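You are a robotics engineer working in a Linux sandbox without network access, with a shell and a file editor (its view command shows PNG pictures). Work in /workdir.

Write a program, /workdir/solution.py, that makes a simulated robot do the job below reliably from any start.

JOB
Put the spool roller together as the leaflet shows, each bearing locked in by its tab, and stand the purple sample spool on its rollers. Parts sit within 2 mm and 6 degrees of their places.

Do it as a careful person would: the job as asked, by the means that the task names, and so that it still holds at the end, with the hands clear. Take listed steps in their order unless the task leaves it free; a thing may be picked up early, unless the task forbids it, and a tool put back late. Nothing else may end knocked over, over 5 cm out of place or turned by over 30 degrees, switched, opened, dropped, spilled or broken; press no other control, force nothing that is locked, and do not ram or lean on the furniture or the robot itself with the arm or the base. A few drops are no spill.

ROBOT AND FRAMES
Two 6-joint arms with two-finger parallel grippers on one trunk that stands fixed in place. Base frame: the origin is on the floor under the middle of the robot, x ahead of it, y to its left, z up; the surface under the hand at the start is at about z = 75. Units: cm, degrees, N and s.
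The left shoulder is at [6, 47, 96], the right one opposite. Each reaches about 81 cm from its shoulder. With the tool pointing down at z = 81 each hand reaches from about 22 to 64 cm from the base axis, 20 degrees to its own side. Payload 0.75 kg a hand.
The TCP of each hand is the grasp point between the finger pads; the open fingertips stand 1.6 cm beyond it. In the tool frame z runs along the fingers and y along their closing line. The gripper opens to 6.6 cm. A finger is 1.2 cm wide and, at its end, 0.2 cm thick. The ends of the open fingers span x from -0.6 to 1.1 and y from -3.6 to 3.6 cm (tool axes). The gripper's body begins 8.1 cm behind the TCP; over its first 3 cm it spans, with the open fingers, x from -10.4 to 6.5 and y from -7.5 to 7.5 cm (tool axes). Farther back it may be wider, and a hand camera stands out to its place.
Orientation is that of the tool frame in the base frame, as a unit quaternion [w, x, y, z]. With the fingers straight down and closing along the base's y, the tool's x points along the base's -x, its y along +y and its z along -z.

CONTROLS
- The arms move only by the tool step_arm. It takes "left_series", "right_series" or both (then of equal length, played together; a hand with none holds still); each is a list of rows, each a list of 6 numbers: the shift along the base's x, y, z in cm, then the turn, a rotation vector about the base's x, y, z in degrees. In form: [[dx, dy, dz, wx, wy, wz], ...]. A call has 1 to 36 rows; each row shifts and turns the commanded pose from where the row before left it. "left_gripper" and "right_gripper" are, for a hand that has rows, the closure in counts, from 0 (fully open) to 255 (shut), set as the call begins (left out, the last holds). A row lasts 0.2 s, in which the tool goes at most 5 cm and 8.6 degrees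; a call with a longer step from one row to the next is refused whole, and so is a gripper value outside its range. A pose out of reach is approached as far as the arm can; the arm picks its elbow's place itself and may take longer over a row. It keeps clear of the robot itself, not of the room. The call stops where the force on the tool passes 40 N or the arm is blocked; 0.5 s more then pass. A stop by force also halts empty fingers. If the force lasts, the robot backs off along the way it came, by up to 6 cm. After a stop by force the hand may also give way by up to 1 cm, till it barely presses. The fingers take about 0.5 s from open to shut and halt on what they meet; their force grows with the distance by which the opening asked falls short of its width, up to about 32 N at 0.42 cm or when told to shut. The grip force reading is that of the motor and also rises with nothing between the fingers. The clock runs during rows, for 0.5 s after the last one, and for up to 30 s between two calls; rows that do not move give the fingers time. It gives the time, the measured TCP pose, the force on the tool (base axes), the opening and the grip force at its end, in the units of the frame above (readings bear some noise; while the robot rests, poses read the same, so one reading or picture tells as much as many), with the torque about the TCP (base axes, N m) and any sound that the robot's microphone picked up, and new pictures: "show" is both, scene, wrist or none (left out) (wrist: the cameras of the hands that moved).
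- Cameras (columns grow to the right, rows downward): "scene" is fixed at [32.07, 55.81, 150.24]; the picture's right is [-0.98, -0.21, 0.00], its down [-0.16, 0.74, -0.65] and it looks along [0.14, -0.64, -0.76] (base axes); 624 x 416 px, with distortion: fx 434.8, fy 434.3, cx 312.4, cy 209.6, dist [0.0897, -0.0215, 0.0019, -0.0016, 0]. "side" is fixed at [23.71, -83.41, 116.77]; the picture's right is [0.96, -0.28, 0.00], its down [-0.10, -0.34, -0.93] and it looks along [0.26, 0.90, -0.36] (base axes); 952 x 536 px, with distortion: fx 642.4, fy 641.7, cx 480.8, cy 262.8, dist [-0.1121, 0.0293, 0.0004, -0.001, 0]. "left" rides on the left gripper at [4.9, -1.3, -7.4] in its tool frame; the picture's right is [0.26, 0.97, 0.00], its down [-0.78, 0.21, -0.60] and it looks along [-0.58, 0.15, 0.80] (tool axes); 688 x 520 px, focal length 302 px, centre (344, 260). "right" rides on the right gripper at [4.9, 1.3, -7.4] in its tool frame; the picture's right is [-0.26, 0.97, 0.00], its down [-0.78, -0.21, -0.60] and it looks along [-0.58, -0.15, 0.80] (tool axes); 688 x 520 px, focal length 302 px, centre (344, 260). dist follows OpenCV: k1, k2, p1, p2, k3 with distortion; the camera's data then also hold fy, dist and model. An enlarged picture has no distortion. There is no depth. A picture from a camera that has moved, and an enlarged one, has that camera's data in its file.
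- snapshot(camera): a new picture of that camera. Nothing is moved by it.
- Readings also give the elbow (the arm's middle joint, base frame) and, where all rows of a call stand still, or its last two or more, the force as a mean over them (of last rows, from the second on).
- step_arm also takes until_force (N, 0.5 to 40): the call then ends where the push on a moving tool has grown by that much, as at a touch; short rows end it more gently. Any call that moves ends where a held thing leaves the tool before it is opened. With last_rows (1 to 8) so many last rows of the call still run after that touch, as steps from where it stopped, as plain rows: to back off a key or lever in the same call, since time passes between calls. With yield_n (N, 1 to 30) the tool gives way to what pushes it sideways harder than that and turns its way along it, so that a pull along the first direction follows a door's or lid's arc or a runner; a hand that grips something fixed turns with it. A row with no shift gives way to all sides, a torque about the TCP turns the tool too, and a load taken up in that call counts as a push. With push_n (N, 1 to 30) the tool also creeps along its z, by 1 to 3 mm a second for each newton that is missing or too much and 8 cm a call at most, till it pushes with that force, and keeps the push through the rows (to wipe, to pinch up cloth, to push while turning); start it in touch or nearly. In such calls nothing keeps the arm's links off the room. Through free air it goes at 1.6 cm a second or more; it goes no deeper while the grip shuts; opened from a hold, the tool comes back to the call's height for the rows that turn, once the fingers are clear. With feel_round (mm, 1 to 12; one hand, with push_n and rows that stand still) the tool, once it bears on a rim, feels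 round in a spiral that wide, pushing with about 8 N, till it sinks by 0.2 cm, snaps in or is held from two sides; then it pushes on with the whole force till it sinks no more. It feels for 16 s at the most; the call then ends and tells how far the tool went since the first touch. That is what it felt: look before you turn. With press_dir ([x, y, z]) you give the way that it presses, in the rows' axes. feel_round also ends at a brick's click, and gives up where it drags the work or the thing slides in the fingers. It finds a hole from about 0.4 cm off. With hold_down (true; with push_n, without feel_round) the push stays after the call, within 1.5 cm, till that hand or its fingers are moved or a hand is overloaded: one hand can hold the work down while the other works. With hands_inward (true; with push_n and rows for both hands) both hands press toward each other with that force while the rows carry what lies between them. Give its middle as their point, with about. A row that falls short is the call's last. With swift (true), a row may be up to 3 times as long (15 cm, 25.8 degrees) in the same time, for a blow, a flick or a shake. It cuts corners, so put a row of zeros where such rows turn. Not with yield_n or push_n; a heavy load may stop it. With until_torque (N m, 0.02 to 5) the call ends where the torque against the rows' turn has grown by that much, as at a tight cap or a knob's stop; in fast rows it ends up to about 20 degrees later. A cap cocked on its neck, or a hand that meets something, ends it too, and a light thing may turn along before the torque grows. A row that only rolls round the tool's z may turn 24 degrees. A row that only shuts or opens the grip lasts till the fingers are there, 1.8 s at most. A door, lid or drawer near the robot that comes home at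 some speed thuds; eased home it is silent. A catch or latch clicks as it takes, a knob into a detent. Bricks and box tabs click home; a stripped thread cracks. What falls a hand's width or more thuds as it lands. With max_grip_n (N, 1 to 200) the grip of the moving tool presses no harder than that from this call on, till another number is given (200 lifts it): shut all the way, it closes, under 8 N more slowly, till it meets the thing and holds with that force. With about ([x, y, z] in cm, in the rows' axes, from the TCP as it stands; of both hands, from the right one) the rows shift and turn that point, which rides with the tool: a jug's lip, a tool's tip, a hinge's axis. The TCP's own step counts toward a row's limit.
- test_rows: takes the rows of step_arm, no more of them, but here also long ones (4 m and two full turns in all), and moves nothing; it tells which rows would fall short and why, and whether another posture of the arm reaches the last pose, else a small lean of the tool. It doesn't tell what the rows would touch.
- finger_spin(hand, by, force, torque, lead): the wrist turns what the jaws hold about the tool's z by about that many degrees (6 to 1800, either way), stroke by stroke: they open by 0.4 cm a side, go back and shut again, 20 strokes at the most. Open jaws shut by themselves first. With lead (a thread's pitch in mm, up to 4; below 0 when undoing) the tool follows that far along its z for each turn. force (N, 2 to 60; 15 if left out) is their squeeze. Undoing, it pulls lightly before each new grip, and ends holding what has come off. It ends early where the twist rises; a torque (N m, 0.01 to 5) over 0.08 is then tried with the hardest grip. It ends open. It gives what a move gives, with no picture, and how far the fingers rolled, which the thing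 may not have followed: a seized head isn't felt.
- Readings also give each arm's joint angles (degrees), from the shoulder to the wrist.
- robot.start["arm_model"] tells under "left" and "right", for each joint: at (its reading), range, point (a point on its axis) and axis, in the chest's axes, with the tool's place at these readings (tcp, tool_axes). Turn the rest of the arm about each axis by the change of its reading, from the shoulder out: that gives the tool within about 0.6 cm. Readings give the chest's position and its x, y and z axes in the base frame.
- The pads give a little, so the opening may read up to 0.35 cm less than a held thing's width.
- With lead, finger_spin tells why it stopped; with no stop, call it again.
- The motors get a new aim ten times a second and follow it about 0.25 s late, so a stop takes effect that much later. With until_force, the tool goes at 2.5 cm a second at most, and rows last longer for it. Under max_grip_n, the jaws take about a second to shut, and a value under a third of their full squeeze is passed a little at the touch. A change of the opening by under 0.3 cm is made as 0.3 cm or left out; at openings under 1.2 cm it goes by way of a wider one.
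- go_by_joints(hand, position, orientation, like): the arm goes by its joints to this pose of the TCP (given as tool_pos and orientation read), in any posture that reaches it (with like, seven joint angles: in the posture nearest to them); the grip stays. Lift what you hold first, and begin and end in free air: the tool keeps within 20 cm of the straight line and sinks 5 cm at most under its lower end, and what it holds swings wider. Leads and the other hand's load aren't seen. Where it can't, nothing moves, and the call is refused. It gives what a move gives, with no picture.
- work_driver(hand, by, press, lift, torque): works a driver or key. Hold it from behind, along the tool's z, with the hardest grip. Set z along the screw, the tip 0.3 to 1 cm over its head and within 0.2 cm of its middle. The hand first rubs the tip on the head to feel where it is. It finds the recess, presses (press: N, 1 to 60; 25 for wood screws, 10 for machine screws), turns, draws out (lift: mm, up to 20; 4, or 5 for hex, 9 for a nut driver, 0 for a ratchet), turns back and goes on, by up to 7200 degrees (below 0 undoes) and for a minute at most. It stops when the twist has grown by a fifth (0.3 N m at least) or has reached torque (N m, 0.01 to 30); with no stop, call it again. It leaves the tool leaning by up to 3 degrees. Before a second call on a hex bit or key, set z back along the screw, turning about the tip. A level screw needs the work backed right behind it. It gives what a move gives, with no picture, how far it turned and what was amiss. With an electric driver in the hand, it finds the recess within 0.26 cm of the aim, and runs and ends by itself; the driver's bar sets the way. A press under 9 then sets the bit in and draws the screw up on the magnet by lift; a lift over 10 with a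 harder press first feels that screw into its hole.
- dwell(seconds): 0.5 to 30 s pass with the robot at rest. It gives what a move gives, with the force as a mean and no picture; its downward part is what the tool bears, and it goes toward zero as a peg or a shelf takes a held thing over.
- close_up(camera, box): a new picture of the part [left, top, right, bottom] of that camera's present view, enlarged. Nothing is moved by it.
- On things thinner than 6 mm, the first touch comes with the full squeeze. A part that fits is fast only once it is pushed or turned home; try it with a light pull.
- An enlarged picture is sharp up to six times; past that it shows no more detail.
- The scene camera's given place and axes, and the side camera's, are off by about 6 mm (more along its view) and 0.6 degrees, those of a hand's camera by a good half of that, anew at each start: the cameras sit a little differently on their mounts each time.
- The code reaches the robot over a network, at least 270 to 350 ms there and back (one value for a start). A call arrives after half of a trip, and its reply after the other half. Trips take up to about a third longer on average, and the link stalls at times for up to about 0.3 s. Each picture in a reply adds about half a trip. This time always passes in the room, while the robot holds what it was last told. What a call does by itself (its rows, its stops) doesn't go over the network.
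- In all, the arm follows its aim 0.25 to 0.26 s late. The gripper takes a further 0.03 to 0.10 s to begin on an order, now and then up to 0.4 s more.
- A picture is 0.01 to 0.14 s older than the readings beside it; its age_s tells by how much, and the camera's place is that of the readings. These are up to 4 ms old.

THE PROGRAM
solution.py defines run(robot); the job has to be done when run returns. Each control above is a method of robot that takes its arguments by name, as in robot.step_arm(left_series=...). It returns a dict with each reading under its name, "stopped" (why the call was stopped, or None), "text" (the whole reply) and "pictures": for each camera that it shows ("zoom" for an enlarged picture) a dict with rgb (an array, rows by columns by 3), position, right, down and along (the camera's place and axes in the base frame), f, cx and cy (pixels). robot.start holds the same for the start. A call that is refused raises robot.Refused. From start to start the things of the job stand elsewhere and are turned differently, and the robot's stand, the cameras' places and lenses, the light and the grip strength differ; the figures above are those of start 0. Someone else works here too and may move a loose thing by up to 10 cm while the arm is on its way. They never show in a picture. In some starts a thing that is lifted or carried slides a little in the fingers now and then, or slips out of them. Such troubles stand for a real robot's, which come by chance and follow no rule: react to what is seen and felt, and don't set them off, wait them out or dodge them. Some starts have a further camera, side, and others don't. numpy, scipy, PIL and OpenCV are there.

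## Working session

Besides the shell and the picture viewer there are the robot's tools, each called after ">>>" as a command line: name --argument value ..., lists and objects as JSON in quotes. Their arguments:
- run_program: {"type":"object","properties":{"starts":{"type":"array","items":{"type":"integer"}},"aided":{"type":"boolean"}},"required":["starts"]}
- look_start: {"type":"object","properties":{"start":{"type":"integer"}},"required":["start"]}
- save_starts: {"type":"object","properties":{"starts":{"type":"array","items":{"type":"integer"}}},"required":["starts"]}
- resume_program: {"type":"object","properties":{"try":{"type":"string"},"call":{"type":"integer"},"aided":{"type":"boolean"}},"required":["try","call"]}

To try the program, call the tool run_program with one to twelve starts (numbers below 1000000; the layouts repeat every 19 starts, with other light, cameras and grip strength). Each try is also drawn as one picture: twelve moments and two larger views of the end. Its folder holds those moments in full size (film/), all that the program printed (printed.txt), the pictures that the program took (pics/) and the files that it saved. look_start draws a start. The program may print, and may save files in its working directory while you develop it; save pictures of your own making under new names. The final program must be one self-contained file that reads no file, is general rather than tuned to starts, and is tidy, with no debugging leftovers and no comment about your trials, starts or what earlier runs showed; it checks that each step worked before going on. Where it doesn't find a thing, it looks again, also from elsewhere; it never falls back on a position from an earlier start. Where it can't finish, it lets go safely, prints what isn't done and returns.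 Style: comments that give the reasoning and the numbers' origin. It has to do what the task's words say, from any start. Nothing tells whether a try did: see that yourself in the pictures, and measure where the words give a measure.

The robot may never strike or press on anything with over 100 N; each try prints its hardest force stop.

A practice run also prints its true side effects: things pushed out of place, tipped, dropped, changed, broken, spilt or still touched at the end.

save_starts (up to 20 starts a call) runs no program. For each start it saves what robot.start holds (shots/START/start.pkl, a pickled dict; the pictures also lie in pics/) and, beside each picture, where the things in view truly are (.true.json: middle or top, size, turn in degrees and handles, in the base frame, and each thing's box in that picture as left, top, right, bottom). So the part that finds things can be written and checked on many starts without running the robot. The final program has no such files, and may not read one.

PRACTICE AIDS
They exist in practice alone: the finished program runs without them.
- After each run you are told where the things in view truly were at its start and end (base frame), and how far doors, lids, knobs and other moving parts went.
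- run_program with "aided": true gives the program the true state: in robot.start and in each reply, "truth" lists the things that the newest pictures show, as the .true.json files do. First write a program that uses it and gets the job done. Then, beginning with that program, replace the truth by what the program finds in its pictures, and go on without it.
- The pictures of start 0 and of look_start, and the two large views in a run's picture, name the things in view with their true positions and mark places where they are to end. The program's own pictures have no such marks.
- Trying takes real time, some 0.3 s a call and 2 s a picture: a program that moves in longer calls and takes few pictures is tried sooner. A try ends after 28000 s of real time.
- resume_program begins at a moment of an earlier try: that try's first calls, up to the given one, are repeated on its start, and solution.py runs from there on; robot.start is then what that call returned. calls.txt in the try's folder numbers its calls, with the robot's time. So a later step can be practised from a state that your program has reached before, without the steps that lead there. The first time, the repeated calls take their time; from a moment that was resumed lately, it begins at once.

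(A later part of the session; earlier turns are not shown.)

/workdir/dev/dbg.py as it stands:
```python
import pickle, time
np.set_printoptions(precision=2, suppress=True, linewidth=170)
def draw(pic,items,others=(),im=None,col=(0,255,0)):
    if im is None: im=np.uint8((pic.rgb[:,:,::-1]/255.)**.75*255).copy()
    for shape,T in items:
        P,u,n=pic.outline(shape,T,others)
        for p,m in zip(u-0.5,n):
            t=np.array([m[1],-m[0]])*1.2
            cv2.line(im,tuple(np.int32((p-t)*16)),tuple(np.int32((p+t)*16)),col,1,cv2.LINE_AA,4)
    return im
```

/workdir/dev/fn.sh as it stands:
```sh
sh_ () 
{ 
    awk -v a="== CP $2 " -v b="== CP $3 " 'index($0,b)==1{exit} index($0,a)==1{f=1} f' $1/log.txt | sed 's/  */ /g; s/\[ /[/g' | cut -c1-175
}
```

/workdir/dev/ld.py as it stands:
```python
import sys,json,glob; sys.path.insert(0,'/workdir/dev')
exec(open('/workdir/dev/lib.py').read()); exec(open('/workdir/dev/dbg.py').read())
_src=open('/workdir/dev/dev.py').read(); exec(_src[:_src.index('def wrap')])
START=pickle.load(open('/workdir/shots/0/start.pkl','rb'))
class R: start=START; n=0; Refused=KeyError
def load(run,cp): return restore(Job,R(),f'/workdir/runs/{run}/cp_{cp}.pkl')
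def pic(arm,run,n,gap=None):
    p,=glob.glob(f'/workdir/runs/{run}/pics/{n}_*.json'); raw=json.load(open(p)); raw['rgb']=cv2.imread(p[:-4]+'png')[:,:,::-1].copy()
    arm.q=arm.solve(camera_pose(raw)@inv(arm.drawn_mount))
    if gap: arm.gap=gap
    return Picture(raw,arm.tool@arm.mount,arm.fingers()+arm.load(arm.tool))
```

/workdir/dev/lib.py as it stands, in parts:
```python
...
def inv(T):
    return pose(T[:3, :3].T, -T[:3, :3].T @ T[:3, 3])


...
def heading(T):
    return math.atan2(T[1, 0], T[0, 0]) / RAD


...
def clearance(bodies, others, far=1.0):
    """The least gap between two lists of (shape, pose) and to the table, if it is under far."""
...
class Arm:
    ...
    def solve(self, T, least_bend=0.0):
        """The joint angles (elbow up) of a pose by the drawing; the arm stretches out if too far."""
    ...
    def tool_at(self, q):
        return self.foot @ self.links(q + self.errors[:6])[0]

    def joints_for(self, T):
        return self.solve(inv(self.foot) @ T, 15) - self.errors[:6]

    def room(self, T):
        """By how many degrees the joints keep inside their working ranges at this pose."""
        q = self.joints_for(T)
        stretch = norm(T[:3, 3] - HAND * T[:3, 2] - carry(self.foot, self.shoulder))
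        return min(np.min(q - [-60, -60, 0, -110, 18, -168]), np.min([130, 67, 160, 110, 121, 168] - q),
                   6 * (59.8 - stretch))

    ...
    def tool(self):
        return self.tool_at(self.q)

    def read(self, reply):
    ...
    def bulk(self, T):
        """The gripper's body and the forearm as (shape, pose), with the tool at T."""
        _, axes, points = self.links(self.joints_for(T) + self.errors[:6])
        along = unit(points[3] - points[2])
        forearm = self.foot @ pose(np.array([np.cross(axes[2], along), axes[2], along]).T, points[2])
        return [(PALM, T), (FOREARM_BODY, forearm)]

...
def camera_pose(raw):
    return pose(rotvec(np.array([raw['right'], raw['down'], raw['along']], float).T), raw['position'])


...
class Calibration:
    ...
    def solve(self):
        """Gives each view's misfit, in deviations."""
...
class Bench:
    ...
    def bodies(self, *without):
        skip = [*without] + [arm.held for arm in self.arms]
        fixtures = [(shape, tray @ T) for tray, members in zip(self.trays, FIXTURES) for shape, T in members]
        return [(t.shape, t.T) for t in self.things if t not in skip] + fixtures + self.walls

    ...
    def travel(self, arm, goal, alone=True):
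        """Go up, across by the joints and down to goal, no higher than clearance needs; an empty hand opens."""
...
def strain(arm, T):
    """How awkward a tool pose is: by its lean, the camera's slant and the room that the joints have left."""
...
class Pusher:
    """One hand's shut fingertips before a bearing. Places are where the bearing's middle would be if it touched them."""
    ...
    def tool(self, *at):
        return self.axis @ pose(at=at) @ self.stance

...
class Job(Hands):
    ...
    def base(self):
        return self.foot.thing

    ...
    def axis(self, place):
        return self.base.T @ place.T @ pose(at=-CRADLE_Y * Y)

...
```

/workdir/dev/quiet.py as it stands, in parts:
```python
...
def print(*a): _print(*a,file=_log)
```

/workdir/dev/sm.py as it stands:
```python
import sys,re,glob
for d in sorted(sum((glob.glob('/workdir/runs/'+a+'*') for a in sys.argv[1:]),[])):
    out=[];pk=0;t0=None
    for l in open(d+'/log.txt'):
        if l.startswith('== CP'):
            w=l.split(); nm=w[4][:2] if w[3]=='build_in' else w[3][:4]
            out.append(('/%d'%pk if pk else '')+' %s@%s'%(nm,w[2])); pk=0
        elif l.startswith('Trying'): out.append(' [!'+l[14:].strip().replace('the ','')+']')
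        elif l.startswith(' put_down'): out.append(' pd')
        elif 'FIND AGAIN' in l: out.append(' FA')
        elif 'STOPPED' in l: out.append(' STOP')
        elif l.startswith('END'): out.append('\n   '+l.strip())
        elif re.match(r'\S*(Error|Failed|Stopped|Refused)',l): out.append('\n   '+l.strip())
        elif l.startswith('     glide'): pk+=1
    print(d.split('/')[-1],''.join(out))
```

```bash
cd /workdir/dev; python3 sm.py 021; nproc; free -g
```

```text
021_start57  plac@110 pd plac@133 fr@133/4 fr@161/6 ro@198/6 ro@231/6 be@265/3 be@300/3 push@330 be@387/3 be@418/3 push@453 push@514 ta@548 [!tab does not go in]/5 ta@571 [!tab does not go in]/5 ta@585 [!tab does not go in]/5 ta@597 pd [!tab sits badly in fingers] ta@598 [!tab does not go in]/5 ta@608
   SystemError: dev abort
   END t 1253 cpu 81 calls 609 pics 174 built 9
021_start58  plac@92 pd plac@116 fr@116/3 fr@139/5 ro@172/6 ro@205/6 be@236/3 be@266/3 push@301 be@343/3 be@373/3 push@407 FA [!bearing does not sit right] be@477 FA [!no grasp suits bearing] be@486 FA [!no grasp suits bearing] be@492 FA [!no grasp suits bearing] be@495 FA [!no grasp suits bearing] be@508
   SystemError: dev abort
   END t 1041 cpu 117 calls 510 pics 177 built 8
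021_start62  plac@90 pd plac@111 fr@111 [!frame does not go down]/7 fr@146 [!frame does not go down]/9 fr@172/9 fr@198/17 ro@261/6 ro@293/6 be@327/3 be@360/3 push@387 STOP [!stopped in row 12 (left hand): force on tool passed its limit at 41 N (readings are from after stop); commanded pose is now measured one] push@400 STOP [!stopped in row 10 (left hand): force on tool passed its limit at 44 N (readings are from after stop); commanded pose is now measured one] push@402 STOP [!stopped in row 9 (left hand): force on tool passed its limit at 42 N (readings are from after stop); commanded pose is now measured one] push@404 STOP [!stopped in row 8 (left hand): force on tool passed its limit at 40 N (readings are from after stop); commanded pose is now measured one] push@406 [!hand presses on something] push@407
   SystemError: dev abort STOP
   <run_path>.Stopped: stopped in row 6 (left hand): the force on the tool passed its limit at 44 N (the readings are from after the stop); the commanded pose is now the measured one
   END t 812 cpu 50 calls 409 pics 110 built 7
021_start65  plac@95 pd plac@120 fr@120/3 fr@144/8 ro@186/6 ro@215/6 be@243/3 be@271/3 push@299 be@343/3 be@379/3 push@412 ta@477/7 ta@510/7 ta@541/7 ta@572/8 gu@607/5 sp@636/4 None@667
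   END t 1346 cpu 81 calls 669 pics 184 built 15
021_start67  plac@96 STOP [!stopped in row 7 (right hand): held thing left tool; commanded pose is now measured one] plac@112 FA pd plac@140 fr@140/13 fr@189/13 ro@246/6 ro@277/6 be@310/3 be@338/3 push@368 FA [!a bearing is not to be found] be@525/3 push@557 FA [!a bearing is not to be found] be@686/3 push@713 FA [!a bearing is not to be found] be@865 [!not to be found: bearing] be@954 [!not to be found: bearing] be@1044
   SystemError: dev abort
   END t 2351 cpu 377 calls 1048 pics 464 built 6
021_start68  plac@98 pd plac@127 fr@127 STOP [!stopped in row 8 (left hand): held thing left tool; commanded pose is now measured one] fr@140 FA/3 fr@169/3 ro@201/6 ro@233/6 be@265 FA [!bearing does not sit right]/3 be@306/3 be@336/3 push@369 be@421/3 be@456 FA [!no grasp suits bearing] be@463 FA [!no grasp suits bearing] be@471 FA [!no grasp suits bearing] be@476 FA [!no grasp suits bearing] be@485 FA [!no grasp suits bearing] be@492
   SystemError: dev abort
   END t 939 cpu 86 calls 493 pics 175 built 8
021_start74  plac@116 pd plac@142 fr@142/5 fr@169/3 ro@197/6 ro@227/6 be@264/3 be@293/3 push@323 FA [!bearing does not sit right] be@376/3 push@408 FA [!bearing does not sit right] be@463 pd FA/3 push@517 STOP [!stopped in row 12 (left hand): force on tool passed its limit at 42 N (readings are from after stop); commanded pose is now measured one] push@530 STOP [!stopped in row 7 (left hand): force on tool passed its limit at 40 N (readings are from after stop); commanded pose is now measured one] push@532 STOP [!stopped in row 7 (left hand): force on tool passed its limit at 42 N (readings are from after stop); commanded pose is now measured one] push@534 STOP [!stopped in row 7 (left hand): force on tool passed its limit at 40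 N (readings are from after stop); commanded pose is now measured one] push@536 STOP [!stopped in row 7 (left hand): force on tool passed its limit at 40 N (readings are from after stop); commanded pose is now measured one] push@538
   SystemError: dev abort STOP
   <run_path>.Stopped: stopped in row 3 (left hand): the force on the tool passed its limit at 48 N (the readings are from after the stop); the commanded pose is now the measured one
   END t 1112 cpu 94 calls 540 pics 172 built 7
021_start75  plac@134 pd plac@162 fr@162/3 fr@186/19 ro@256/6 ro@284/6 be@315/3 be@345/3 push@373 be@417/3 be@446/3 push@477 ta@533 FA [!tab does not sit right]/7 ta@576 FA [!a tab is not to be found]/7 ta@691 [!tab does not go in]/5 ta@721 pd/7 ta@763 FA
   ValueError: too many values to unpack (expected 1)
   END t 1869 cpu 134 calls 840 pics 288 built 10
2
               total        used        free      shared  buff/cache   available
Mem:               3           0           3           0           0           3
Swap:              0           0           0
```

```bash
cd /workdir/runs; . ../dev/fn.sh; sh_ 021_start62 327 407 | grep -v '     push'; ls 021_start62 021_start62/film | head -150 | tr '\n' ' '
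```

```text
== CP 327 build_in bearing t 634 cpu 38 pics 92
 look bearing True [36.7 -34.33 76.49] [-0.12 -0.06 0.01 -0.51 -0.03 0.06] sp 0.00 sh 0.80 vw 0.93 col 0.99 p057_look_bearing
 take 331 right bearing cost 4.2 w 2.20 gap 3.10 lean 26 [36.7 -34.33 76.49]
 last look 1.00 p058_lastlook
 took gap 2.06 miss [0. 0.06 -0.06 -0.03 0. 0. ]
 hold 345 True [-0.04 -0. 0.02 0.41 0.93 0.85] raw [-0.06 -0.01 0.06 0.42 0.94 0.87] lean 25 (np.float64(0.85), np.float64(0.88)) sp 0.54 sh 0.85 vw 0.89 col 1.00 p059_hold
 assembly 346 right True [-0.06 0.04 -0.01 -0.04 0.72 0.39] z 75.00 whole 0.82 sp 0.29 sh 0.94 vw 0.53 col 0.89 p060_asm
 cradle 346
 glide 350 [-0.19 0.13 0.27 -0.14 0.03 0.02] F [-3.8 -3.9 6.3]
 glide 351 [-0.17 0.07 0.23 -0.29 0.07 0.17] F [-2.2 -3.7 10. ]
 seat 351
 glide 352 [-0.17 0.03 0.21 -0.22 0.11 -0. ] F [-6.3 -6.1 13.1]
 press 353 [0.12 0.09 -0.13 0.19 -0.36 0.52] F [-0.1 0.1 3.3]
 assembly 359 right True [-0. 0.15 0.05 2.42 0.03 -0.05] z 75.05 whole 0.65 sp 0.14 sh 0.92 vw 0.81 col 0.88 p061_asm
 sits 360 right bearing True [0.04 0.23 0.02 -0.55 -0. 1.48] out 1.66 sp 0.81 sh 0.81 vw 1.00 col 1.00 p062_sits
== CP 360 build_in bearing t 705 cpu 43 pics 99
 look bearing True [41.91 -34.03 76.48] [0.1 0. -0. 1.14 0.07 -0.97] sp 0.00 sh 0.82 vw 0.91 col 1.00 p063_look_bearing
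 take 364 right bearing cost 4.1 w 2.20 gap 3.10 lean 25 [41.91 -34.03 76.48]
 last look 1.00 p064_lastlook
 took gap 2.06 miss [0. -0.02 -0.05 0.2 0. 0. ]
 hold 374 True [-0.13 0. 0. 0.2 0.32 0.44] raw [-0.18 -0.01 0.09 0.21 0.34 0.45] lean 22 (np.float64(0.82), np.float64(0.91)) sp 0.41 sh 0.81 vw 0.91 col 1.00 p065_hold
 assembly 375 right True [-0.01 -0.07 -0.09 -3.06 -0.3 -0.53] z 74.96 whole 0.79 sp 0.15 sh 0.89 vw 0.75 col 1.00 p066_asm
 cradle 375
 glide 378 [-0.05 0.14 0.07 -0.04 0.15 0.06] F [-0.1 -0.3 1.8]
 glide 379 [-0.07 -0.01 0.01 -0.14 0.22 -0.04] F [1.8 4.5 -1.9]
 seat 379
 glide 380 [-0.09 -0.04 -0.01 0.04 -0.11 -0.05] F [0.7 2.2 1. ]
 assembly 386 right True [0.03 -0.07 0.03 -0.2 -0.02 0.01] z 74.99 whole 0.77 sp 0.24 sh 0.91 vw 0.81 col 0.98 p067_asm
 sits 387 right bearing True [0. 0.04 -0.05 -0.44 -0. 0.31] out 1.52 sp 0.76 sh 0.79 vw 0.91 col 1.00 p068_sits
== CP 387 push_home bearing t 761 cpu 48 pics 106
 assembly 391 left True [-0.02 -0.14 0. 0.6 -0.13 -0.53] z 74.99 whole 0.88 sp 0.29 sh 0.93 vw 0.26 col 1.00 p069_asm
 sits 392 left bearing True [-0.01 0.15 0.04 -0.31 -0. 1.09] out 1.56 sp 0.72 sh 0.82 vw 0.40 col 1.00 p070_sits
 assembly 395 right True [-0. 0.23 0.02 -0.12 -0.14 0.71] z 75.02 whole 0.77 sp 0.24 sh 0.90 vw 0.82 col 0.96 p071_asm
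 sits 396 right bearing True [0.02 0.18 -0.02 -0.44 -0. 1.45] out 1.64 sp 0.79 sh 0.85 vw 0.98 col 1.00 p072_sits
 STOPPED 399 stopped in row 12 (left hand): the force on the tool passed its limit at 41 N (the readings are from after the stop); the commanded pose is now the measured one
Trying again: stopped in row 12 (left hand): the force on the tool passed its limit at 41 N (the readings are from after the stop); the commanded pose is now the measured one
== CP 400 push_home bearing t 791 cpu 50 pics 110
 recover 400 [(6.58, array([7.31, -6.36, -8.74, -56.85, 57.58, -74.3 ]))]
 STOPPED 401 stopped in row 10 (left hand): the force on the tool passed its limit at 44 N (the readings are from after the stop); the commanded pose is now the measured one
Trying again: stopped in row 10 (left hand): the force on the tool passed its limit at 44 N (the readings are from after the stop); the commanded pose is now the measured one
== CP 402 push_home bearing t 794 cpu 50 pics 110
 recover 402 [(6.58, array([7.31, -6.36, -8.74, -56.85, 57.58, -74.3 ]))]
 STOPPED 403 stopped in row 9 (left hand): the force on the tool passed its limit at 42 N (the readings are from after the stop); the commanded pose is now the measured one
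Trying again: stopped in row 9 (left hand): the force on the tool passed its limit at 42 N (the readings are from after the stop); the commanded pose is now the measured one
== CP 404 push_home bearing t 798 cpu 50 pics 110
 recover 404 [(6.58, array([7.31, -6.36, -8.74, -56.85, 57.58, -74.3 ]))]
 STOPPED 405 stopped in row 8 (left hand): the force on the tool passed its limit at 40 N (the readings are from after the stop); the commanded pose is now the measured one
Trying again: stopped in row 8 (left hand): the force on the tool passed its limit at 40 N (the readings are from after the stop); the commanded pose is now the measured one
== CP 406 push_home bearing t 801 cpu 50 pics 110
 recover 406 [(6.58, array([7.31, -6.36, -8.74, -56.85, 57.58, -74.3 ]))]
Trying again: the hand presses on something
021_start62: calls.txt cp_111.pkl cp_146.pkl cp_172.pkl cp_198.pkl cp_261.pkl cp_293.pkl cp_327.pkl cp_360.pkl cp_387.pkl cp_400.pkl cp_402.pkl cp_404.pkl cp_406.pkl cp_407.pkl cp_90.pkl film film.png log.txt p001_rec_frame_y.jpg p002_rec_frame_n.jpg p003_rec_frame_n.jpg p004_rec_frame_y.jpg p005_rec_spool_y.jpg p006_rec_tab_y.jpg p007_rec_tab_y.jpg p008_rec_roller_n.jpg p009_rec_roller_y.jpg p010_rec_bearing_y.jpg p011_rec_bearing_y.jpg p012_rec_tab_n.jpg p013_rec_tab_y.jpg p014_rec_tab_y.jpg p015_rec_guide_y.jpg p016_rec_roller_y.jpg p017_rec_bearing_n.jpg p018_rec_bearing_y.jpg p019_rec_bearing_y.jpg p020_rec_base_y.jpg p021_look_base.jpg p022_lastlook.jpg p023_hold.jpg p024_look_base.jpg p025_look_frame.jpg p026_lastlook.jpg p027_hold.jpg p028_asm.jpg p029_hold.jpg p030_asm.jpg p031_hold.jpg p032_asm.jpg p033_asm.jpg p034_sits.jpg p035_look_frame.jpg p036_lastlook.jpg p037_hold.jpg p038_asm.jpg p039_hold.jpg p040_asm.jpg p041_hold.jpg p042_asm.jpg p043_asm.jpg p044_sits.jpg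 p045_look_roller.jpg p046_lastlook.jpg p047_hold.jpg p048_asm.jpg p049_asm.jpg p050_sits.jpg p051_look_roller.jpg p052_lastlook.jpg p053_hold.jpg p054_asm.jpg p055_asm.jpg p056_sits.jpg p057_look_bearing.jpg p058_lastlook.jpg p059_hold.jpg p060_asm.jpg p061_asm.jpg p062_sits.jpg p063_look_bearing.jpg p064_lastlook.jpg p065_hold.jpg p066_asm.jpg p067_asm.jpg p068_sits.jpg p069_asm.jpg p070_sits.jpg p071_asm.jpg p072_sits.jpg pics printed.txt solution.py  021_start62/film: 00_0s.png 01_42s.png 02_64s.png 03_104s.png 04_139s.png 05_200s.png 06_248s.png 07_343s.png 08_426s.png 09_594s.png 10_695s.png 11_812s.png 
```

```bash
cd /workdir/runs; sed -n 380,410p 021_start62/calls.txt | cut -c1-260
```

```text
380 750.2 s step_arm
381 751.8 s step_arm
382 753.6 s step_arm
383 755.8 s step_arm
384 758.6 s step_arm
385 761.2 s step_arm
386 761.5 s close_up
387 762.4 s close_up
388 766.7 s step_arm
389 767.7 s go_by_joints
390 768.7 s step_arm
391 769.0 s close_up
392 769.9 s close_up
393 778.5 s step_arm
394 780.3 s step_arm
395 780.6 s close_up
396 781.4 s close_up
397 785.5 s step_arm
398 786.5 s go_by_joints
399 789.6 s step_arm
400 790.6 s go_by_joints
401 793.3 s step_arm
402 794.3 s go_by_joints
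403 796.9 s step_arm
404 797.9 s go_by_joints
405 800.2 s step_arm
406 801.2 s go_by_joints
407 809.2 s step_arm
408 811.2 s step_arm
409 812.2 s go_by_joints
```

View /workdir/runs/021_start62/film/11_812s.png

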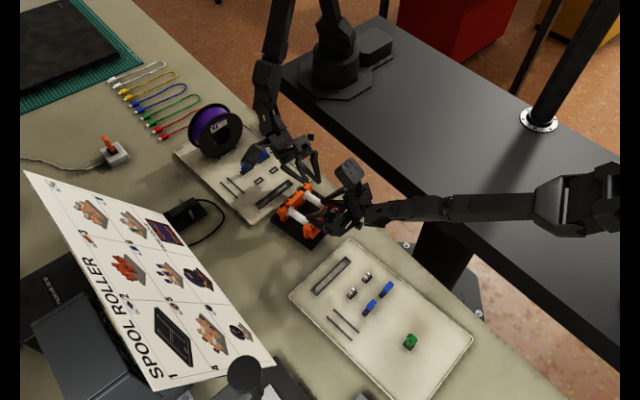

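```bash
cd /workdir/runs; cat 021_start62/printed.txt | tail -20; cat > /tmp/a.py <<'E'
exec(open('/workdir/dev/ld.py').read())
for run,cps in (('021_start62',(387,400,402,404,406,407)),('021_start74',(517,530,532,534))):
  for cp in cps:
    b=load(run,cp)
    print(run,cp,b.base.T[:3,3],heading(b.base.T))
    for a in b.arms: print('  ',a.name,a.q,a.tool[:3,3],'aim',a.aim, 'room %.1f'%a.room(a.tool))
  pair=sorted(b.groups[2],key=lambda p:-(b.base.T@p.T)[1,3])
  for a,pl in zip(b.arms,pair):
    p=Pusher(a,b.axis(pl))
    for at in ((0,4.5,2.8),(0,2,0),(0,.2,0)):
        T=p.tool(*at); print(a.name,at,a.joints_for(T),T[:3,3],a.room(T),strain(a,T),clearance(a.bulk(T),b.bodies(),5))
E
python3 /tmp/a.py
```

```text
021_start62 387 [ 37.82 -13.41  74.99] 1.329447674253654
   left [ 26.8  -23.2  118.35   1.9   84.52  28.  ] [ 27.06  36.22 103.02] aim [ 27.   -23.73 117.61   1.86  85.21  28.84] room 36.5
   right [ 60.36  56.88  38.2  -13.53 107.84 148.47] [34.69 -4.46 86.39] aim [ 60.54  56.29  37.54 -13.31 108.42 148.27] room 5.1
021_start62 400 [ 37.8  -13.32  75.02] 1.5091976110083707
   left [ 56.08  47.15  84.    93.95  17.96 -17.35] [36.14 -8.41 79.48] aim [ 56.09  47.2   83.74  94.31  17.66 -17.91] room -0.0
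   right [ 15.62  20.72 130.36  77.85  50.19 -49.27] [ 35.02 -23.32  82.53] aim [ 15.75  20.6  130.22  78.15  49.73 -49.51] room 29.6
021_start62 402 [ 37.8  -13.32  75.02] 1.5091976110083707
   left [ 60.16  50.82  78.98 111.16   9.97 -28.2 ] [ 36.01 -11.36  78.86] aim [ 60.19  50.8   78.93 110.76   9.78 -27.83] room -8.0
   right [ 15.62  20.72 130.36  77.85  50.19 -49.27] [ 35.02 -23.32  82.53] aim [ 15.75  20.6  130.22  78.15  49.73 -49.51] room 29.6
021_start62 404 [ 37.8  -13.32  75.02] 1.5091976110083707
   left [ 62.21  52.68  75.17 122.43   3.45 -34.8 ] [ 36.48 -12.53  78.7 ] aim [ 62.22  52.67  75.15 121.32   3.42 -33.71] room -14.5
   right [ 15.62  20.72 130.36  77.85  50.19 -49.27] [ 35.02 -23.32  82.53] aim [ 15.75  20.6  130.22  78.15  49.73 -49.51] room 29.6
021_start62 406 [ 37.8  -13.32  75.02] 1.5091976110083707
   left [ 63.55  53.96  71.99 -58.79   1.29 149.35] [ 36.35 -13.7   78.95] aim [ 63.54  53.94  72.01 -61.28   1.32 151.96] room -16.7
   right [ 15.62  20.72 130.36  77.85  50.19 -49.27] [ 35.02 -23.32  82.53] aim [ 15.75  20.6  130.22  78.15  49.73 -49.51] room 29.6
021_start62 407 [ 37.8  -13.32  75.02] 1.5091976110083707
   left [  62.3    54.28   66.95   96.86    2.2  -111.57] [ 38.24 -15.51  82.3 ] aim [ 65.91  58.41  70.08 -83.52  -3.11  65.82] room -15.8
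   right [ 15.62  20.72 130.36  77.85  50.19 -49.27] [ 35.02 -23.32  82.53] aim [ 15.75  20.6  130.22  78.15  49.73 -49.51] room 29.6
left (0, 4.5, 2.8) [ 51.26  38.41  92.64  79.3   28.52 -11.28] [34.91 -3.61 82.59] 10.524453711156237 3.6287541944109285 3.2429045082700805
left (0, 2, 0) [ 53.1   44.82  86.39  80.29  27.16 -11.  ] [34.97 -6.11 79.79] 9.156139715414994 3.931866296683406 2.203946309670277
left (0, 0.2, 0) [54.32 47.   81.73 75.75 26.86 -5.05] [35.02 -7.9  79.79] 8.864101911537343 4.05546514513691 2.1651191026653596
right (0, 4.5, 2.8) [ 16.03  20.66 129.47  76.87  49.45 -48.37] [ 35.43 -23.18  82.58] 30.528670584529635 3.0998399779169215 3.976474838993821
right (0, 2, 0) [ 20.4   26.57 127.54  84.16  46.79 -53.34] [ 35.35 -20.68  79.78] 25.837214127853727 3.1498512590483054 2.154785509656957
right (0, 0.2, 0) [ 23.39  27.14 126.12  85.86  45.54 -51.97] [ 35.31 -18.88  79.78] 24.136921797914255 3.1858387663385153 2.1893300350434615
021_start74 517 [34.17 -8.51 74.99] 0.32662251149148513
   left [ 29.47 -23.7  119.39  -5.84  84.02  29.03] [ 27.03  36.14 102.97] aim [ 29.04 -24.54 118.89  -5.85  84.65  29.22] room 36.3
   right [ 64.78  61.84  27.34  -7.69 111.72 153.97] [30.62 -1.23 86.67] aim [ 65.5   60.11  26.11  -7.9  112.38 154.55] room -1.3
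021_start74 530 [34.05 -8.47 75.01] 0.2808148602204835
   left [ 56.17  35.94 106.51 100.06  18.71 -37.14] [32.12 -0.33 78.91] aim [ 56.22  35.85 106.23  99.    18.66 -36.09] room 0.7
   right [ 27.59  18.35 134.24  92.25  40.99 -49.9 ] [ 31.07 -18.5   82.39] aim [ 27.7   17.87 134.63  92.82  40.99 -50.55] room 17.8
021_start74 532 [34.05 -8.47 75.01] 0.2808148602204835
   left [ 57.94  36.9  105.03 110.18  14.77 -42.65] [32.69 -1.32 78.8 ] aim [ 57.95  36.93 104.8  111.01  14.83 -43.56] room -3.2
   right [ 27.59  18.35 134.24  92.25  40.99 -49.9 ] [ 31.07 -18.5   82.39] aim [ 27.7   17.87 134.63  92.82  40.99 -50.55] room 17.8
021_start74 534 [34.05 -8.47 75.01] 0.2808148602204835
   left [ 59.51  37.74 103.55 120.97  11.35 -49.51] [33.08 -2.11 78.69] aim [ 59.5   37.62 103.55 120.39  11.18 -49.09] room -11.0
   right [ 27.59  18.35 134.24  92.25  40.99 -49.9 ] [ 31.07 -18.5   82.39] aim [ 27.7   17.87 134.63  92.82  40.99 -50.55] room 17.8
left (0, 4.5, 2.8) [ 52.07  30.45 109.27  86.08  28.4  -29.1 ] [31.39  1.31 82.57] 10.40413452900335 3.5426012572390375 3.314249979546297
left (0, 2, 0) [ 54.26  36.86 103.97  90.04  27.09 -31.65] [31.39 -1.19 79.77] 9.086776293529788 3.866649624203401 2.12762538746102
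left (0, 0.2, 0) [ 55.69  38.61 100.11  87.01  26.04 -27.04] [31.4  -2.99 79.78] 8.039920021529454 4.2167060349262275 2.1662845283350234
right (0, 4.5, 2.8) [ 27.68  18.37 133.6   92.4   40.81 -49.79] [ 31.49 -18.26  82.6 ] 17.596705071299226 3.18602237068345 4.134169444925212
right (0, 2, 0) [ 31.86  25.02 130.62 100.57  39.19 -55.6 ] [ 31.46 -15.77  79.79] 9.427586671789342 3.4076638061309197 2.2109649297450815
right (0, 0.2, 0) [ 34.63  25.89 128.44 101.7   37.85 -53.81] [ 31.45 -13.97  79.79] 8.304881114378318 3.780475002476952 2.2183176187601292
```

```bash
cd /workdir/runs; ls 021_start62/pics | tail -14; cat > /tmp/a.py <<'E'
exec(open('/workdir/dev/ld.py').read())
run='021_start62'
b=load(run,387)
fs=sorted(glob.glob(f'/workdir/runs/{run}/pics/*.json'))[-8:]
for f in fs:
    raw=json.load(open(f)); 
    for a in b.arms:
        q=a.solve(camera_pose(raw)@inv(a.drawn_mount)); print(f[-16:],a.name,q,a.tool_at(q)[:3,3])
b=load(run,387)
pair=sorted(b.groups[2],key=lambda p:-(b.base.T@p.T)[1,3])
a=b.left
def fol(path,*k,**o):
    for q in path: print('   ',q,a.tool_at(q)[:3,3])
    raise SystemExit
a.follow=fol
b.travel(a,Pusher(a,b.axis(pair[0])).tool(0,4.5,2.8),alone=False)
E
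python3 /tmp/a.py
```

```text
425_zoom.json
425_zoom.png
436_zoom.json
436_zoom.png
437_zoom.json
437_zoom.png
441_zoom.json
441_zoom.png
442_zoom.json
442_zoom.png
446_zoom.json
446_zoom.png
447_zoom.json
447_zoom.png
cs/424_zoom.json left [ 58.85  51.2   55.44  15.05  54.   -67.16] [35.25 -8.46 82.81]
cs/424_zoom.json right [ 57.98  48.09  61.61 -11.93  90.67 149.51] [34.65 -7.88 82.74]
cs/425_zoom.json left [ 58.86  51.22  55.44  15.08  53.96 -67.17] [35.24 -8.47 82.79]
cs/425_zoom.json right [ 57.99  48.09  61.65 -11.92  90.65 149.52] [34.64 -7.89 82.72]
cs/436_zoom.json left [ 56.46  40.17  69.85  18.93  48.83 -72.76] [35.21 -5.01 86.5 ]
cs/436_zoom.json right [ 60.35  56.88  38.21 -13.53 107.82 148.47] [34.69 -4.46 86.38]
cs/437_zoom.json left [ 56.45  40.16  69.86  18.93  48.83 -72.76] [35.21 -5.01 86.5 ]
cs/437_zoom.json right [ 60.36  56.88  38.2  -13.53 107.84 148.47] [34.69 -4.46 86.39]
cs/441_zoom.json left [ 40.62  13.65 103.51  46.7   52.61   5.06] [32.98  9.14 94.19]
cs/441_zoom.json right [ 66.3   68.    11.31 -10.01 140.28  40.69] [26.62 -4.39 91.47]
cs/442_zoom.json left [ 40.64  13.65 103.5   46.69  52.61   5.07] [32.97  9.13 94.19]
cs/442_zoom.json right [ 66.3   68.    11.31  -9.99 140.29  40.71] [26.62 -4.39 91.47]
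cs/446_zoom.json left [ 70.88  78.89  11.31 -18.55 137.53  33.14] [25.6   5.2  82.94]
cs/446_zoom.json right [ 15.64  20.71 130.34  77.85  50.19 -49.26] [ 35.03 -23.31  82.54]
cs/447_zoom.json left [ 70.89  78.9   11.31 -18.52 137.52  33.15] [25.59  5.2  82.93]
cs/447_zoom.json right [ 15.62  20.72 130.36  77.85  50.19 -49.27] [ 35.02 -23.32  82.53]
    [ 27.85 -20.51 117.22   5.31  82.11  26.24] [ 27.74  34.04 102.51]
    [ 28.9  -17.82 116.1    8.73  79.7   24.48] [ 28.35  31.85 102.  ]
    [ 29.95 -15.12 114.97  12.14  77.29  22.72] [ 28.91  29.66 101.5 ]
    [ 31.01 -12.43 113.85  15.55  74.88  20.97] [ 29.43  27.48 101.  ]
    [ 32.06  -9.74 112.73  18.97  72.47  19.21] [ 29.9   25.31 100.49]
    [ 33.11  -7.04 111.6   22.38  70.06  17.45] [30.34 23.17 99.97]
    [ 34.16  -4.35 110.48  25.79  67.65  15.69] [30.74 21.06 99.43]
    [ 35.22  -1.65 109.36  29.2   65.24  13.94] [31.13 18.98 98.87]
    [ 36.27   1.04 108.23  32.62  62.83  12.18] [31.5  16.95 98.28]
    [ 37.32   3.73 107.11  36.03  60.42  10.42] [31.85 14.97 97.65]
    [ 38.37   6.43 105.98  39.44  58.01   8.66] [32.19 13.05 96.96]
    [ 39.43   9.12 104.86  42.86  55.6    6.9 ] [32.52 11.18 96.22]
    [ 40.48  11.81 103.74  46.27  53.19   5.15] [32.84  9.39 95.42]
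    [ 41.53  14.51 102.61  49.68  50.78   3.39] [33.14  7.66 94.54]
    [ 42.58  17.2  101.49  53.1   48.37   1.63] [33.44  6.02 93.58]
    [ 43.64  19.89 100.37  56.51  45.96  -0.13] [33.72  4.46 92.53]
    [44.69 22.59 99.24 59.92 43.55 -1.88] [33.99  2.99 91.4 ]
    [45.74 25.28 98.12 63.34 41.14 -3.64] [34.24  1.61 90.16]
    [46.79 27.98 96.99 66.75 38.73 -5.4 ] [34.46  0.34 88.83]
    [47.85 30.67 95.87 70.16 36.32 -7.16] [34.65 -0.83 87.4 ]
    [48.9  33.36 94.75 73.58 33.91 -8.91] [34.81 -1.88 85.87]
    [ 49.95  36.06  93.62  76.99  31.5  -10.67] [34.92 -2.82 84.23]
    [ 51.    38.75  92.5   80.4   29.09 -12.43] [35.   -3.63 82.49]
```

```bash
cd /workdir/runs; . ../dev/fn.sh; python3 - <<'E'
import pickle,numpy as np,glob
np.set_printoptions(precision=1,suppress=True,linewidth=170)
for run in sorted(glob.glob('021_start*')):
    m=[]
    for f in sorted(glob.glob(run+'/cp_*.pkl'),key=lambda f:int(f.split('_')[-1][:-4])):
        d=pickle.load(open(f,'rb')); m.append('%d:%.1f/%.1f'%(d['n'],*[np.abs(a['sag']).max() for a in d['arms']]))
    print(run,*m)
E
sh_ 021_start67 338 525 | grep -v '     push' | head -40; echo; sh_ 021_start74 293 376 | grep -v '     push' | head -40
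```

```text
021_start57 110:0.1/0.1 133:0.2/0.3 161:0.2/0.3 198:0.1/0.2 231:0.1/0.2 265:0.1/0.2 300:0.2/0.2 330:0.3/0.2 387:0.4/0.3 418:0.5/0.2 453:0.5/0.2 514:0.6/0.2 548:0.4/0.3 571:0.4/0.3 585:0.5/0.3 597:0.3/0.3 598:0.2/0.3 608:0.3/0.3
021_start58 92:0.1/0.3 116:0.5/0.3 139:0.2/0.3 172:0.2/0.3 205:0.2/0.3 236:0.1/0.1 266:0.1/0.2 301:0.2/0.2 343:0.4/0.5 373:0.5/0.6 407:0.5/0.3 477:0.3/0.6 486:0.2/0.6 492:0.2/0.6 495:0.3/0.6 508:0.2/0.6
021_start62 90:0.1/0.1 111:0.1/0.2 146:0.1/0.2 172:0.1/0.1 198:0.1/0.1 261:0.1/0.1 293:0.1/0.3 327:0.3/0.3 360:0.4/0.3 387:0.4/0.2 400:24.1/0.1 402:24.1/0.1 404:24.1/0.1 406:24.1/0.1 407:24.1/0.1
021_start65 95:0.2/0.2 120:0.2/0.3 144:0.2/0.5 186:0.1/0.4 215:0.3/0.4 243:0.3/0.2 271:0.2/0.2 299:0.1/0.3 343:0.7/0.9 379:0.3/0.7 412:0.2/0.3 477:0.4/0.4 510:0.3/0.4 541:0.5/0.3 572:0.6/0.3 607:0.4/0.7 636:0.7/0.5 667:0.5/0.6
021_start67 96:0.2/0.2 112:0.2/0.1 140:0.2/0.8 189:0.2/0.6 246:0.3/0.6 277:0.3/0.3 310:0.2/0.2 338:0.2/0.3 368:0.3/0.4 525:0.6/0.3 557:0.3/0.3 686:0.6/0.3 713:0.6/0.4 865:0.9/0.3 954:0.5/0.4 1044:0.8/0.4
021_start68 98:0.2/0.3 127:0.3/0.3 140:0.2/0.3 169:0.1/0.3 201:0.1/1.8 233:0.1/1.5 265:0.2/1.1 306:0.4/0.9 336:0.5/0.9 369:0.5/0.8 421:0.4/0.8 456:0.3/1.2 463:0.3/1.0 471:0.3/1.0 476:0.3/1.0 485:0.3/1.0 492:0.4/1.0
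021_start74 116:0.2/0.2 142:0.2/0.2 169:0.2/0.3 197:0.3/0.2 227:0.3/0.2 264:0.1/0.1 293:0.2/0.3 323:0.3/0.3 376:0.4/0.7 408:0.2/0.6 463:0.3/0.6 517:0.3/0.6 530:29.7/0.5 532:29.7/0.5 534:29.7/0.5 536:29.7/0.5 538:29.7/0.5
021_start75 134:0.2/0.2 162:0.2/0.3 186:0.2/0.2 256:0.2/0.2 284:0.2/0.2 315:0.3/0.6 345:0.4/0.5 373:0.4/0.2 417:0.4/0.2 446:0.5/0.2 477:0.4/0.2 533:0.4/0.3 576:0.4/0.2 691:0.7/0.5 721:0.4/0.4 763:0.6/0.5
== CP 338 build_in bearing t 708 cpu 50 pics 108
 look bearing True [43.77 12.22 76.49] [0.04 0.08 -0. -0.04 -0. -0.15] sp 0.00 sh 0.84 vw 0.87 col 1.00 p070_look_bearing
 take 342 left bearing cost 4.8 w 2.20 gap 3.10 lean 25 [43.77 12.22 76.49]
 last look 1.00 p071_lastlook
 took gap 2.05 miss [0. -0.01 -0.03 -0.33 0. 0. ]
 hold 354 True [-0.04 0. 0.01 -0.17 0.24 -0.36] raw [-0.06 0.01 0.04 -0.18 0.25 -0.36] lean 26 (np.float64(0.84), np.float64(0.9)) sp 0.47 sh 0.81 vw 0.89 col 1.00 p072_hold
 assembly 355 left True [0.01 -0.05 -0.03 0.24 0.1 -0.59] z 74.99 whole 0.87 sp 0.14 sh 0.90 vw 0.65 col 1.00 p073_asm
 cradle 355
 glide 358 [0.03 0.24 0.3 -0.21 -0.16 0.35] F [-2.8 3.7 1.4]
 glide 359 [-0.14 0.03 0.12 -0.11 0.11 0.36] F [-3.4 4.4 2. ]
 seat 359
 glide 360 [0.01 -0.07 0.19 -0.39 -0.56 0.03] F [-1.5 1.4 1.2]
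 press 361 [-0.06 0.14 -0.15 0.03 -0.31 0.06] F [2.3 -1.4 6.6]
 assembly 367 left True [0.01 -0.06 0.01 -0.2 -0.06 0.17] z 75.00 whole 0.80 sp 0.17 sh 0.92 vw 0.80 col 1.00 p074_asm
 sits 368 left bearing True [-0. 0.05 -0.06 -0.37 0. -0.2 ] out 1.54 sp 0.66 sh 0.89 vw 0.91 col 1.00 p075_sits
== CP 368 push_home bearing t 764 cpu 54 pics 115
 assembly 370 left True [0.04 -0.05 0.01 0.01 -0.25 0.18] z 75.01 whole 0.83 sp 0.32 sh 0.91 vw 0.83 col 0.98 p076_asm
 sits 371 left bearing True [-0.02 0.09 -0.03 -0.26 0. -0.35] out 1.54 sp 0.63 sh 0.88 vw 0.89 col 1.00 p077_sits
 assembly 373 right True [-0.01 0.1 0.01 0.14 0.26 0.32] z 75.02 whole 0.80 sp 0.26 sh 0.92 vw 0.81 col 0.96 p078_asm
 sits 374 right bearing True [0. 0.21 -0.03 2.79 0.01 -5.61] out 1.68 sp 0.74 sh 0.82 vw 1.00 col 1.00 p079_sits
 push 0.14 0 0.3 -> 2.04 [-0.17 2.05 -0.06] [-0.11 2.03 0.15] [-3. 2.2 2.5] [-0.5 -0.7 1.8]
 push 0.3 0 0.3 -> 1.73 [0.01 1.74 0.09] [0.13 1.72 0.05] [-3.3 1.8 2. ] [-3.4 -1.2 1.9]
 push 0.3 0 0.3 -> 1.42 [0.09 1.48 0.1 ] [0.07 1.37 -0.11] [-3.3 3.1 1.4] [-2.7 -1.7 2. ]
 push 0.3 0 0.3 -> 1.16 [-0.05 1.23 0.03] [-0.01 1.08 -0.05] [-2.6 3.1 0.8] [-2.8 -2.2 1.9]
 push 0.14 0 0.3 -> 1.01 [-0.01 1.08 0.1 ] [-0.03 0.95 -0.05] [-2.7 3.2 2.5] [-1.3 -0.8 -0.5]
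 push 0.14 0 0.3 -> 0.86 [0.05 0.96 0.02] [0.13 0.77 -0.07] [-3.4 2.6 1.7] [-0.3 -0.7 -0.5]
 push 0.14 0 0.3 -> 0.72 [-0.1 0.79 0.01] [0.03 0.65 0.02] [-2. 2.7 1.2] [-3.5 -1.6 1.9]
 push 0.14 0 0.3 -> 0.57 [0.01 0.66 -0.06] [-0.06 0.49 -0.02] [-3.2 4.3 0.9] [-2.5 -2.7 1.8]
 push 0.14 0 0.3 -> 0.51 [0.09 0.58 -0.01] [-0.25 0.44 -0.02] [-3.3 3.2 1.6] [0.4 -2.9 -1. ]
 push 0.14 0 0.3 -> 0.49 [0.09 0.56 -0.05] [-0.22 0.42 0.11] [-3.9 4.1 1.7] [4.2 1.3 -2. ]
 push 0.14 0 1 -> 0.48 [0.21 0.54 -0.04] [-0.08 0.42 0.09] [2.1 0.4 -0.6] [2.8 -1.4 -1.2]
 push -0.3 0 0 -> 0.71 [-0.36 0.8 -0.13] [0.11 0.62 0.05] [3.5 -2.5 -3.2] [2.2 2. -1.7]
 push 0.14 0.12 0.3 -> 0.53 [-0.12 0.57 0.23] [0.26 0.49 0.11] [-2.9 1.7 1.7] [-0.5 0.2 -3.5]
 push 0.14 0.12 0.3 -> 0.46 [0.02 0.49 0.15] [0.03 0.44 -0.04] [-2.7 4.9 2.5] [-0.8 -3.2 2. ]
 push 0.14 0.12 0.3 -> 0.45 [0.01 0.46 0.07] [-0.02 0.44 0.06] [-3.8 5.7 1.7] [-1.4 -2.3 -1.7]
 push 0.14 0.12 2 -> 0.42 [0.05 0.46 0.06] [-0.05 0.37 0.32] [-4.2 8.1 2.1] [1.6 -3.9 -1. ]
 push -0.3 0.12 0 -> 0.68 [-0.14 0.76 -0.07] [0.07 0.6 0.09] [3.1 -4.8 -3. ] [1.3 0.6 -0.5]
 push 0.14 -0.06 0.3 -> 0.52 [0.04 0.56 0.14] [0.11 0.48 -0.12] [-2.4 3. 2.2] [-3. -2.6 2.4]
 push 0.14 -0.06 0.3 -> 0.48 [0.09 0.5 0.02] [-0.09 0.45 -0.14] [-2.1 3.3 1.6] [-4. -3.3 2.1]
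 push 0.14 -0.06 0.3 -> 0.46 [0.11 0.47 0.03] [-0.12 0.45 -0.08] [-3.3 4.6 2. ] [0.3 -2.3 -0.2]

== CP 293 build_in bearing t 623 cpu 57 pics 111
 look bearing True [36.59 10.83 76.49] [0.07 0.19 0.01 1.08 0.13 -4.43] sp 0.00 sh 0.82 vw 0.91 col 0.97 p069_look_bearing
 take 297 left bearing cost 5.1 w 2.20 gap 3.10 lean 25 [36.59 10.83 76.49]
 last look 0.88 p070_lastlook
 took gap 2.08 miss [-0. -0.02 -0.04 0.06 -0. -0. ]
 hold 308 True [-0.01 0.03 0.01 -0.35 0.83 -0.72] raw [-0.04 0.04 0.05 -0.36 0.84 -0.73] lean 25 (np.float64(0.82), np.float64(0.84)) sp 0.56 sh 0.81 vw 0.91 col 1.00 p071_hol
 assembly 309 left True [-0.02 -0.08 -0.03 -0.16 -0.07 -0.19] z 74.99 whole 0.88 sp 0.10 sh 0.93 vw 0.64 col 1.00 p072_asm
 cradle 309
 glide 314 [-0.01 0.24 0.03 0.11 -0.16 -0.06] F [-2.6 5.1 1.1]
 glide 315 [0.02 0.13 -0.01 0.11 -0.12 0.09] F [-2.6 4.6 1.3]
 seat 315
 glide 316 [0. 0.03 -0.03 -0.23 0.05 0.15] F [-1.2 0.9 1.4]
 assembly 322 left True [-0. -0.04 0.01 -0.13 0.08 -0.14] z 75.00 whole 0.83 sp 0.29 sh 0.94 vw 0.81 col 1.00 p073_asm
 sits 323 left bearing True [0.01 0.16 -0.05 0.09 -0. 0.09] out 1.64 sp 0.68 sh 0.86 vw 1.00 col 1.00 p074_sits
== CP 323 push_home bearing t 688 cpu 62 pics 118
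 assembly 325 left True [0.03 0.01 -0. 0.18 -0.11 0.12] z 75.00 whole 0.83 sp 0.34 sh 0.91 vw 0.82 col 1.00 p075_asm
 sits 326 left bearing True [0. 0.17 -0.04 -0.09 -0. -0.01] out 1.64 sp 0.66 sh 0.88 vw 0.98 col 1.00 p076_sits
 assembly 328 right True [0.05 0.12 0.01 -0.25 0.12 0.23] z 75.02 whole 0.88 sp 0.32 sh 0.92 vw 0.81 col 0.93 p077_asm
 sits 329 right bearing True [0. 0.23 -0.04 0.11 -0. 0. ] out 1.70 sp 0.72 sh 0.87 vw 0.98 col 1.00 p078_sits
 push 0.14 0 0.3 -> 2.03 [-0.03 2.01 0.04] [-0.08 2.04 0.1 ] [-2.8 3.7 2.2] [-0.3 -0.1 -3.1]
 push 0.3 0 0.3 -> 1.66 [-0.01 1.66 -0.02] [0.11 1.67 -0.06] [-3. 4.4 1.7] [-2.3 -2.4 2.2]
 push 0.3 0 0.3 -> 1.26 [-0.05 1.31 -0.04] [0.04 1.21 0.06] [-2.1 2.3 2.6] [-3.1 -1.6 1.9]
 push 0.3 0 0.3 -> 0.84 [-0.01 0.96 0.03] [0.01 0.73 0. ] [-2.3 4.2 2.2] [-1.9 -2.8 1.2]
 push 0.14 0 0.3 -> 0.66 [0.01 0.81 0. ] [-0.04 0.5 0.05] [-1.1 3.4 1.3] [-2.3 -1.7 0.4]
 push 0.14 0 0.3 -> 0.52 [-0.09 0.68 -0.03] [-0.13 0.37 0.01] [-1.7 2. 0.7] [-0.7 -1.9 1.5]
 push 0.14 0 0.3 -> 0.47 [-0.03 0.56 0.01] [-0.13 0.38 -0.05] [-3.4 3.7 1.3] [0.4 -1.5 -0.3]
 push 0.14 0 0.3 -> 0.42 [0.03 0.44 -0.07] [0.02 0.4 -0.11] [-3.3 4.6 1.7] [3.1 -0.6 -3.4]
 push 0.14 0 0.3 -> 0.38 [0.19 0.4 0. ] [0.08 0.37 0.14] [-1.8 4.1 1.3] [2.3 -0.8 -1.5]
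 push 0.14 0 0.3 -> 0.37 [0.35 0.35 0.1 ] [0.15 0.4 -0.14] [1.6 3.3 0.8] [-2.8 -5.8 3. ]
 push 0.14 0 1 -> 0.37 [0.16 0.41 -0.01] [0.07 0.33 -0.05] [3.1 0.6 -2.2] [-1.1 -3.1 -1.1]
 push -0.3 0 0 -> 0.54 [-0.53 0.58 0.11] [0.09 0.5 0.16] [2. -4.5 -3.3] [1.5 2.1 -2.3]
 push 0.14 0.12 0.3 -> 0.33 [-0.25 0.34 0.12] [-0.04 0.32 0.06] [-3.6 3.4 2.6] [-1.4 -2.9 2.2]
 push 0.14 0.12 0.3 -> 0.26 [-0.22 0.24 -0.08] [-0.08 0.28 0.08] [-4.5 7.5 2.5] [-1.3 -4. 0.6]
 push 0.14 0.12 0.3 -> 0.18 [0.29 0.1 0.13] [-0.12 0.27 0.12] [-0.9 2.8 -0.7] [1.4 -0.1 -2.6]
 push 0.14 0.12 0.3 -> 0.18 [0.33 0.04 0.11] [0.01 0.33 0.08] [2.1 -1. -2. ] [3. 0.2 -2.6]
 push 0.14 0.12 2 -> 0.15 [0.08 0.05 0.09] [0.11 0.26 0.28] [3.1 1. 0. ] [0.4 -4.4 -2.1]
 push -0.3 0.12 0 -> 0.44 [-0.17 0.3 0.26] [0.05 0.57 0.09] [1.9 -3.4 -3.2] [-0.4 0. 1.4]
 assembly 361 right True [0.02 -0.07 -0.01 0.36 -0.06 -0.08] z 75.00 whole 0.79 sp 0.10 sh 0.88 vw 0.46 col 0.97 p079_asm
 sits 362 right bearing False [-0.03 0.07 -0.02 1.8 -0. -1.17] out 1.64 sp 0.00 sh 0.76 vw 0.16 col 0.23 p080_sits
 assembly 365 right True [-0.08 -0.04 -0. -0.06 -0.12 -0.24] z 75.00 whole 0.81 sp 0.03 sh 0.91 vw 0.72 col 1.00 p081_asm
```

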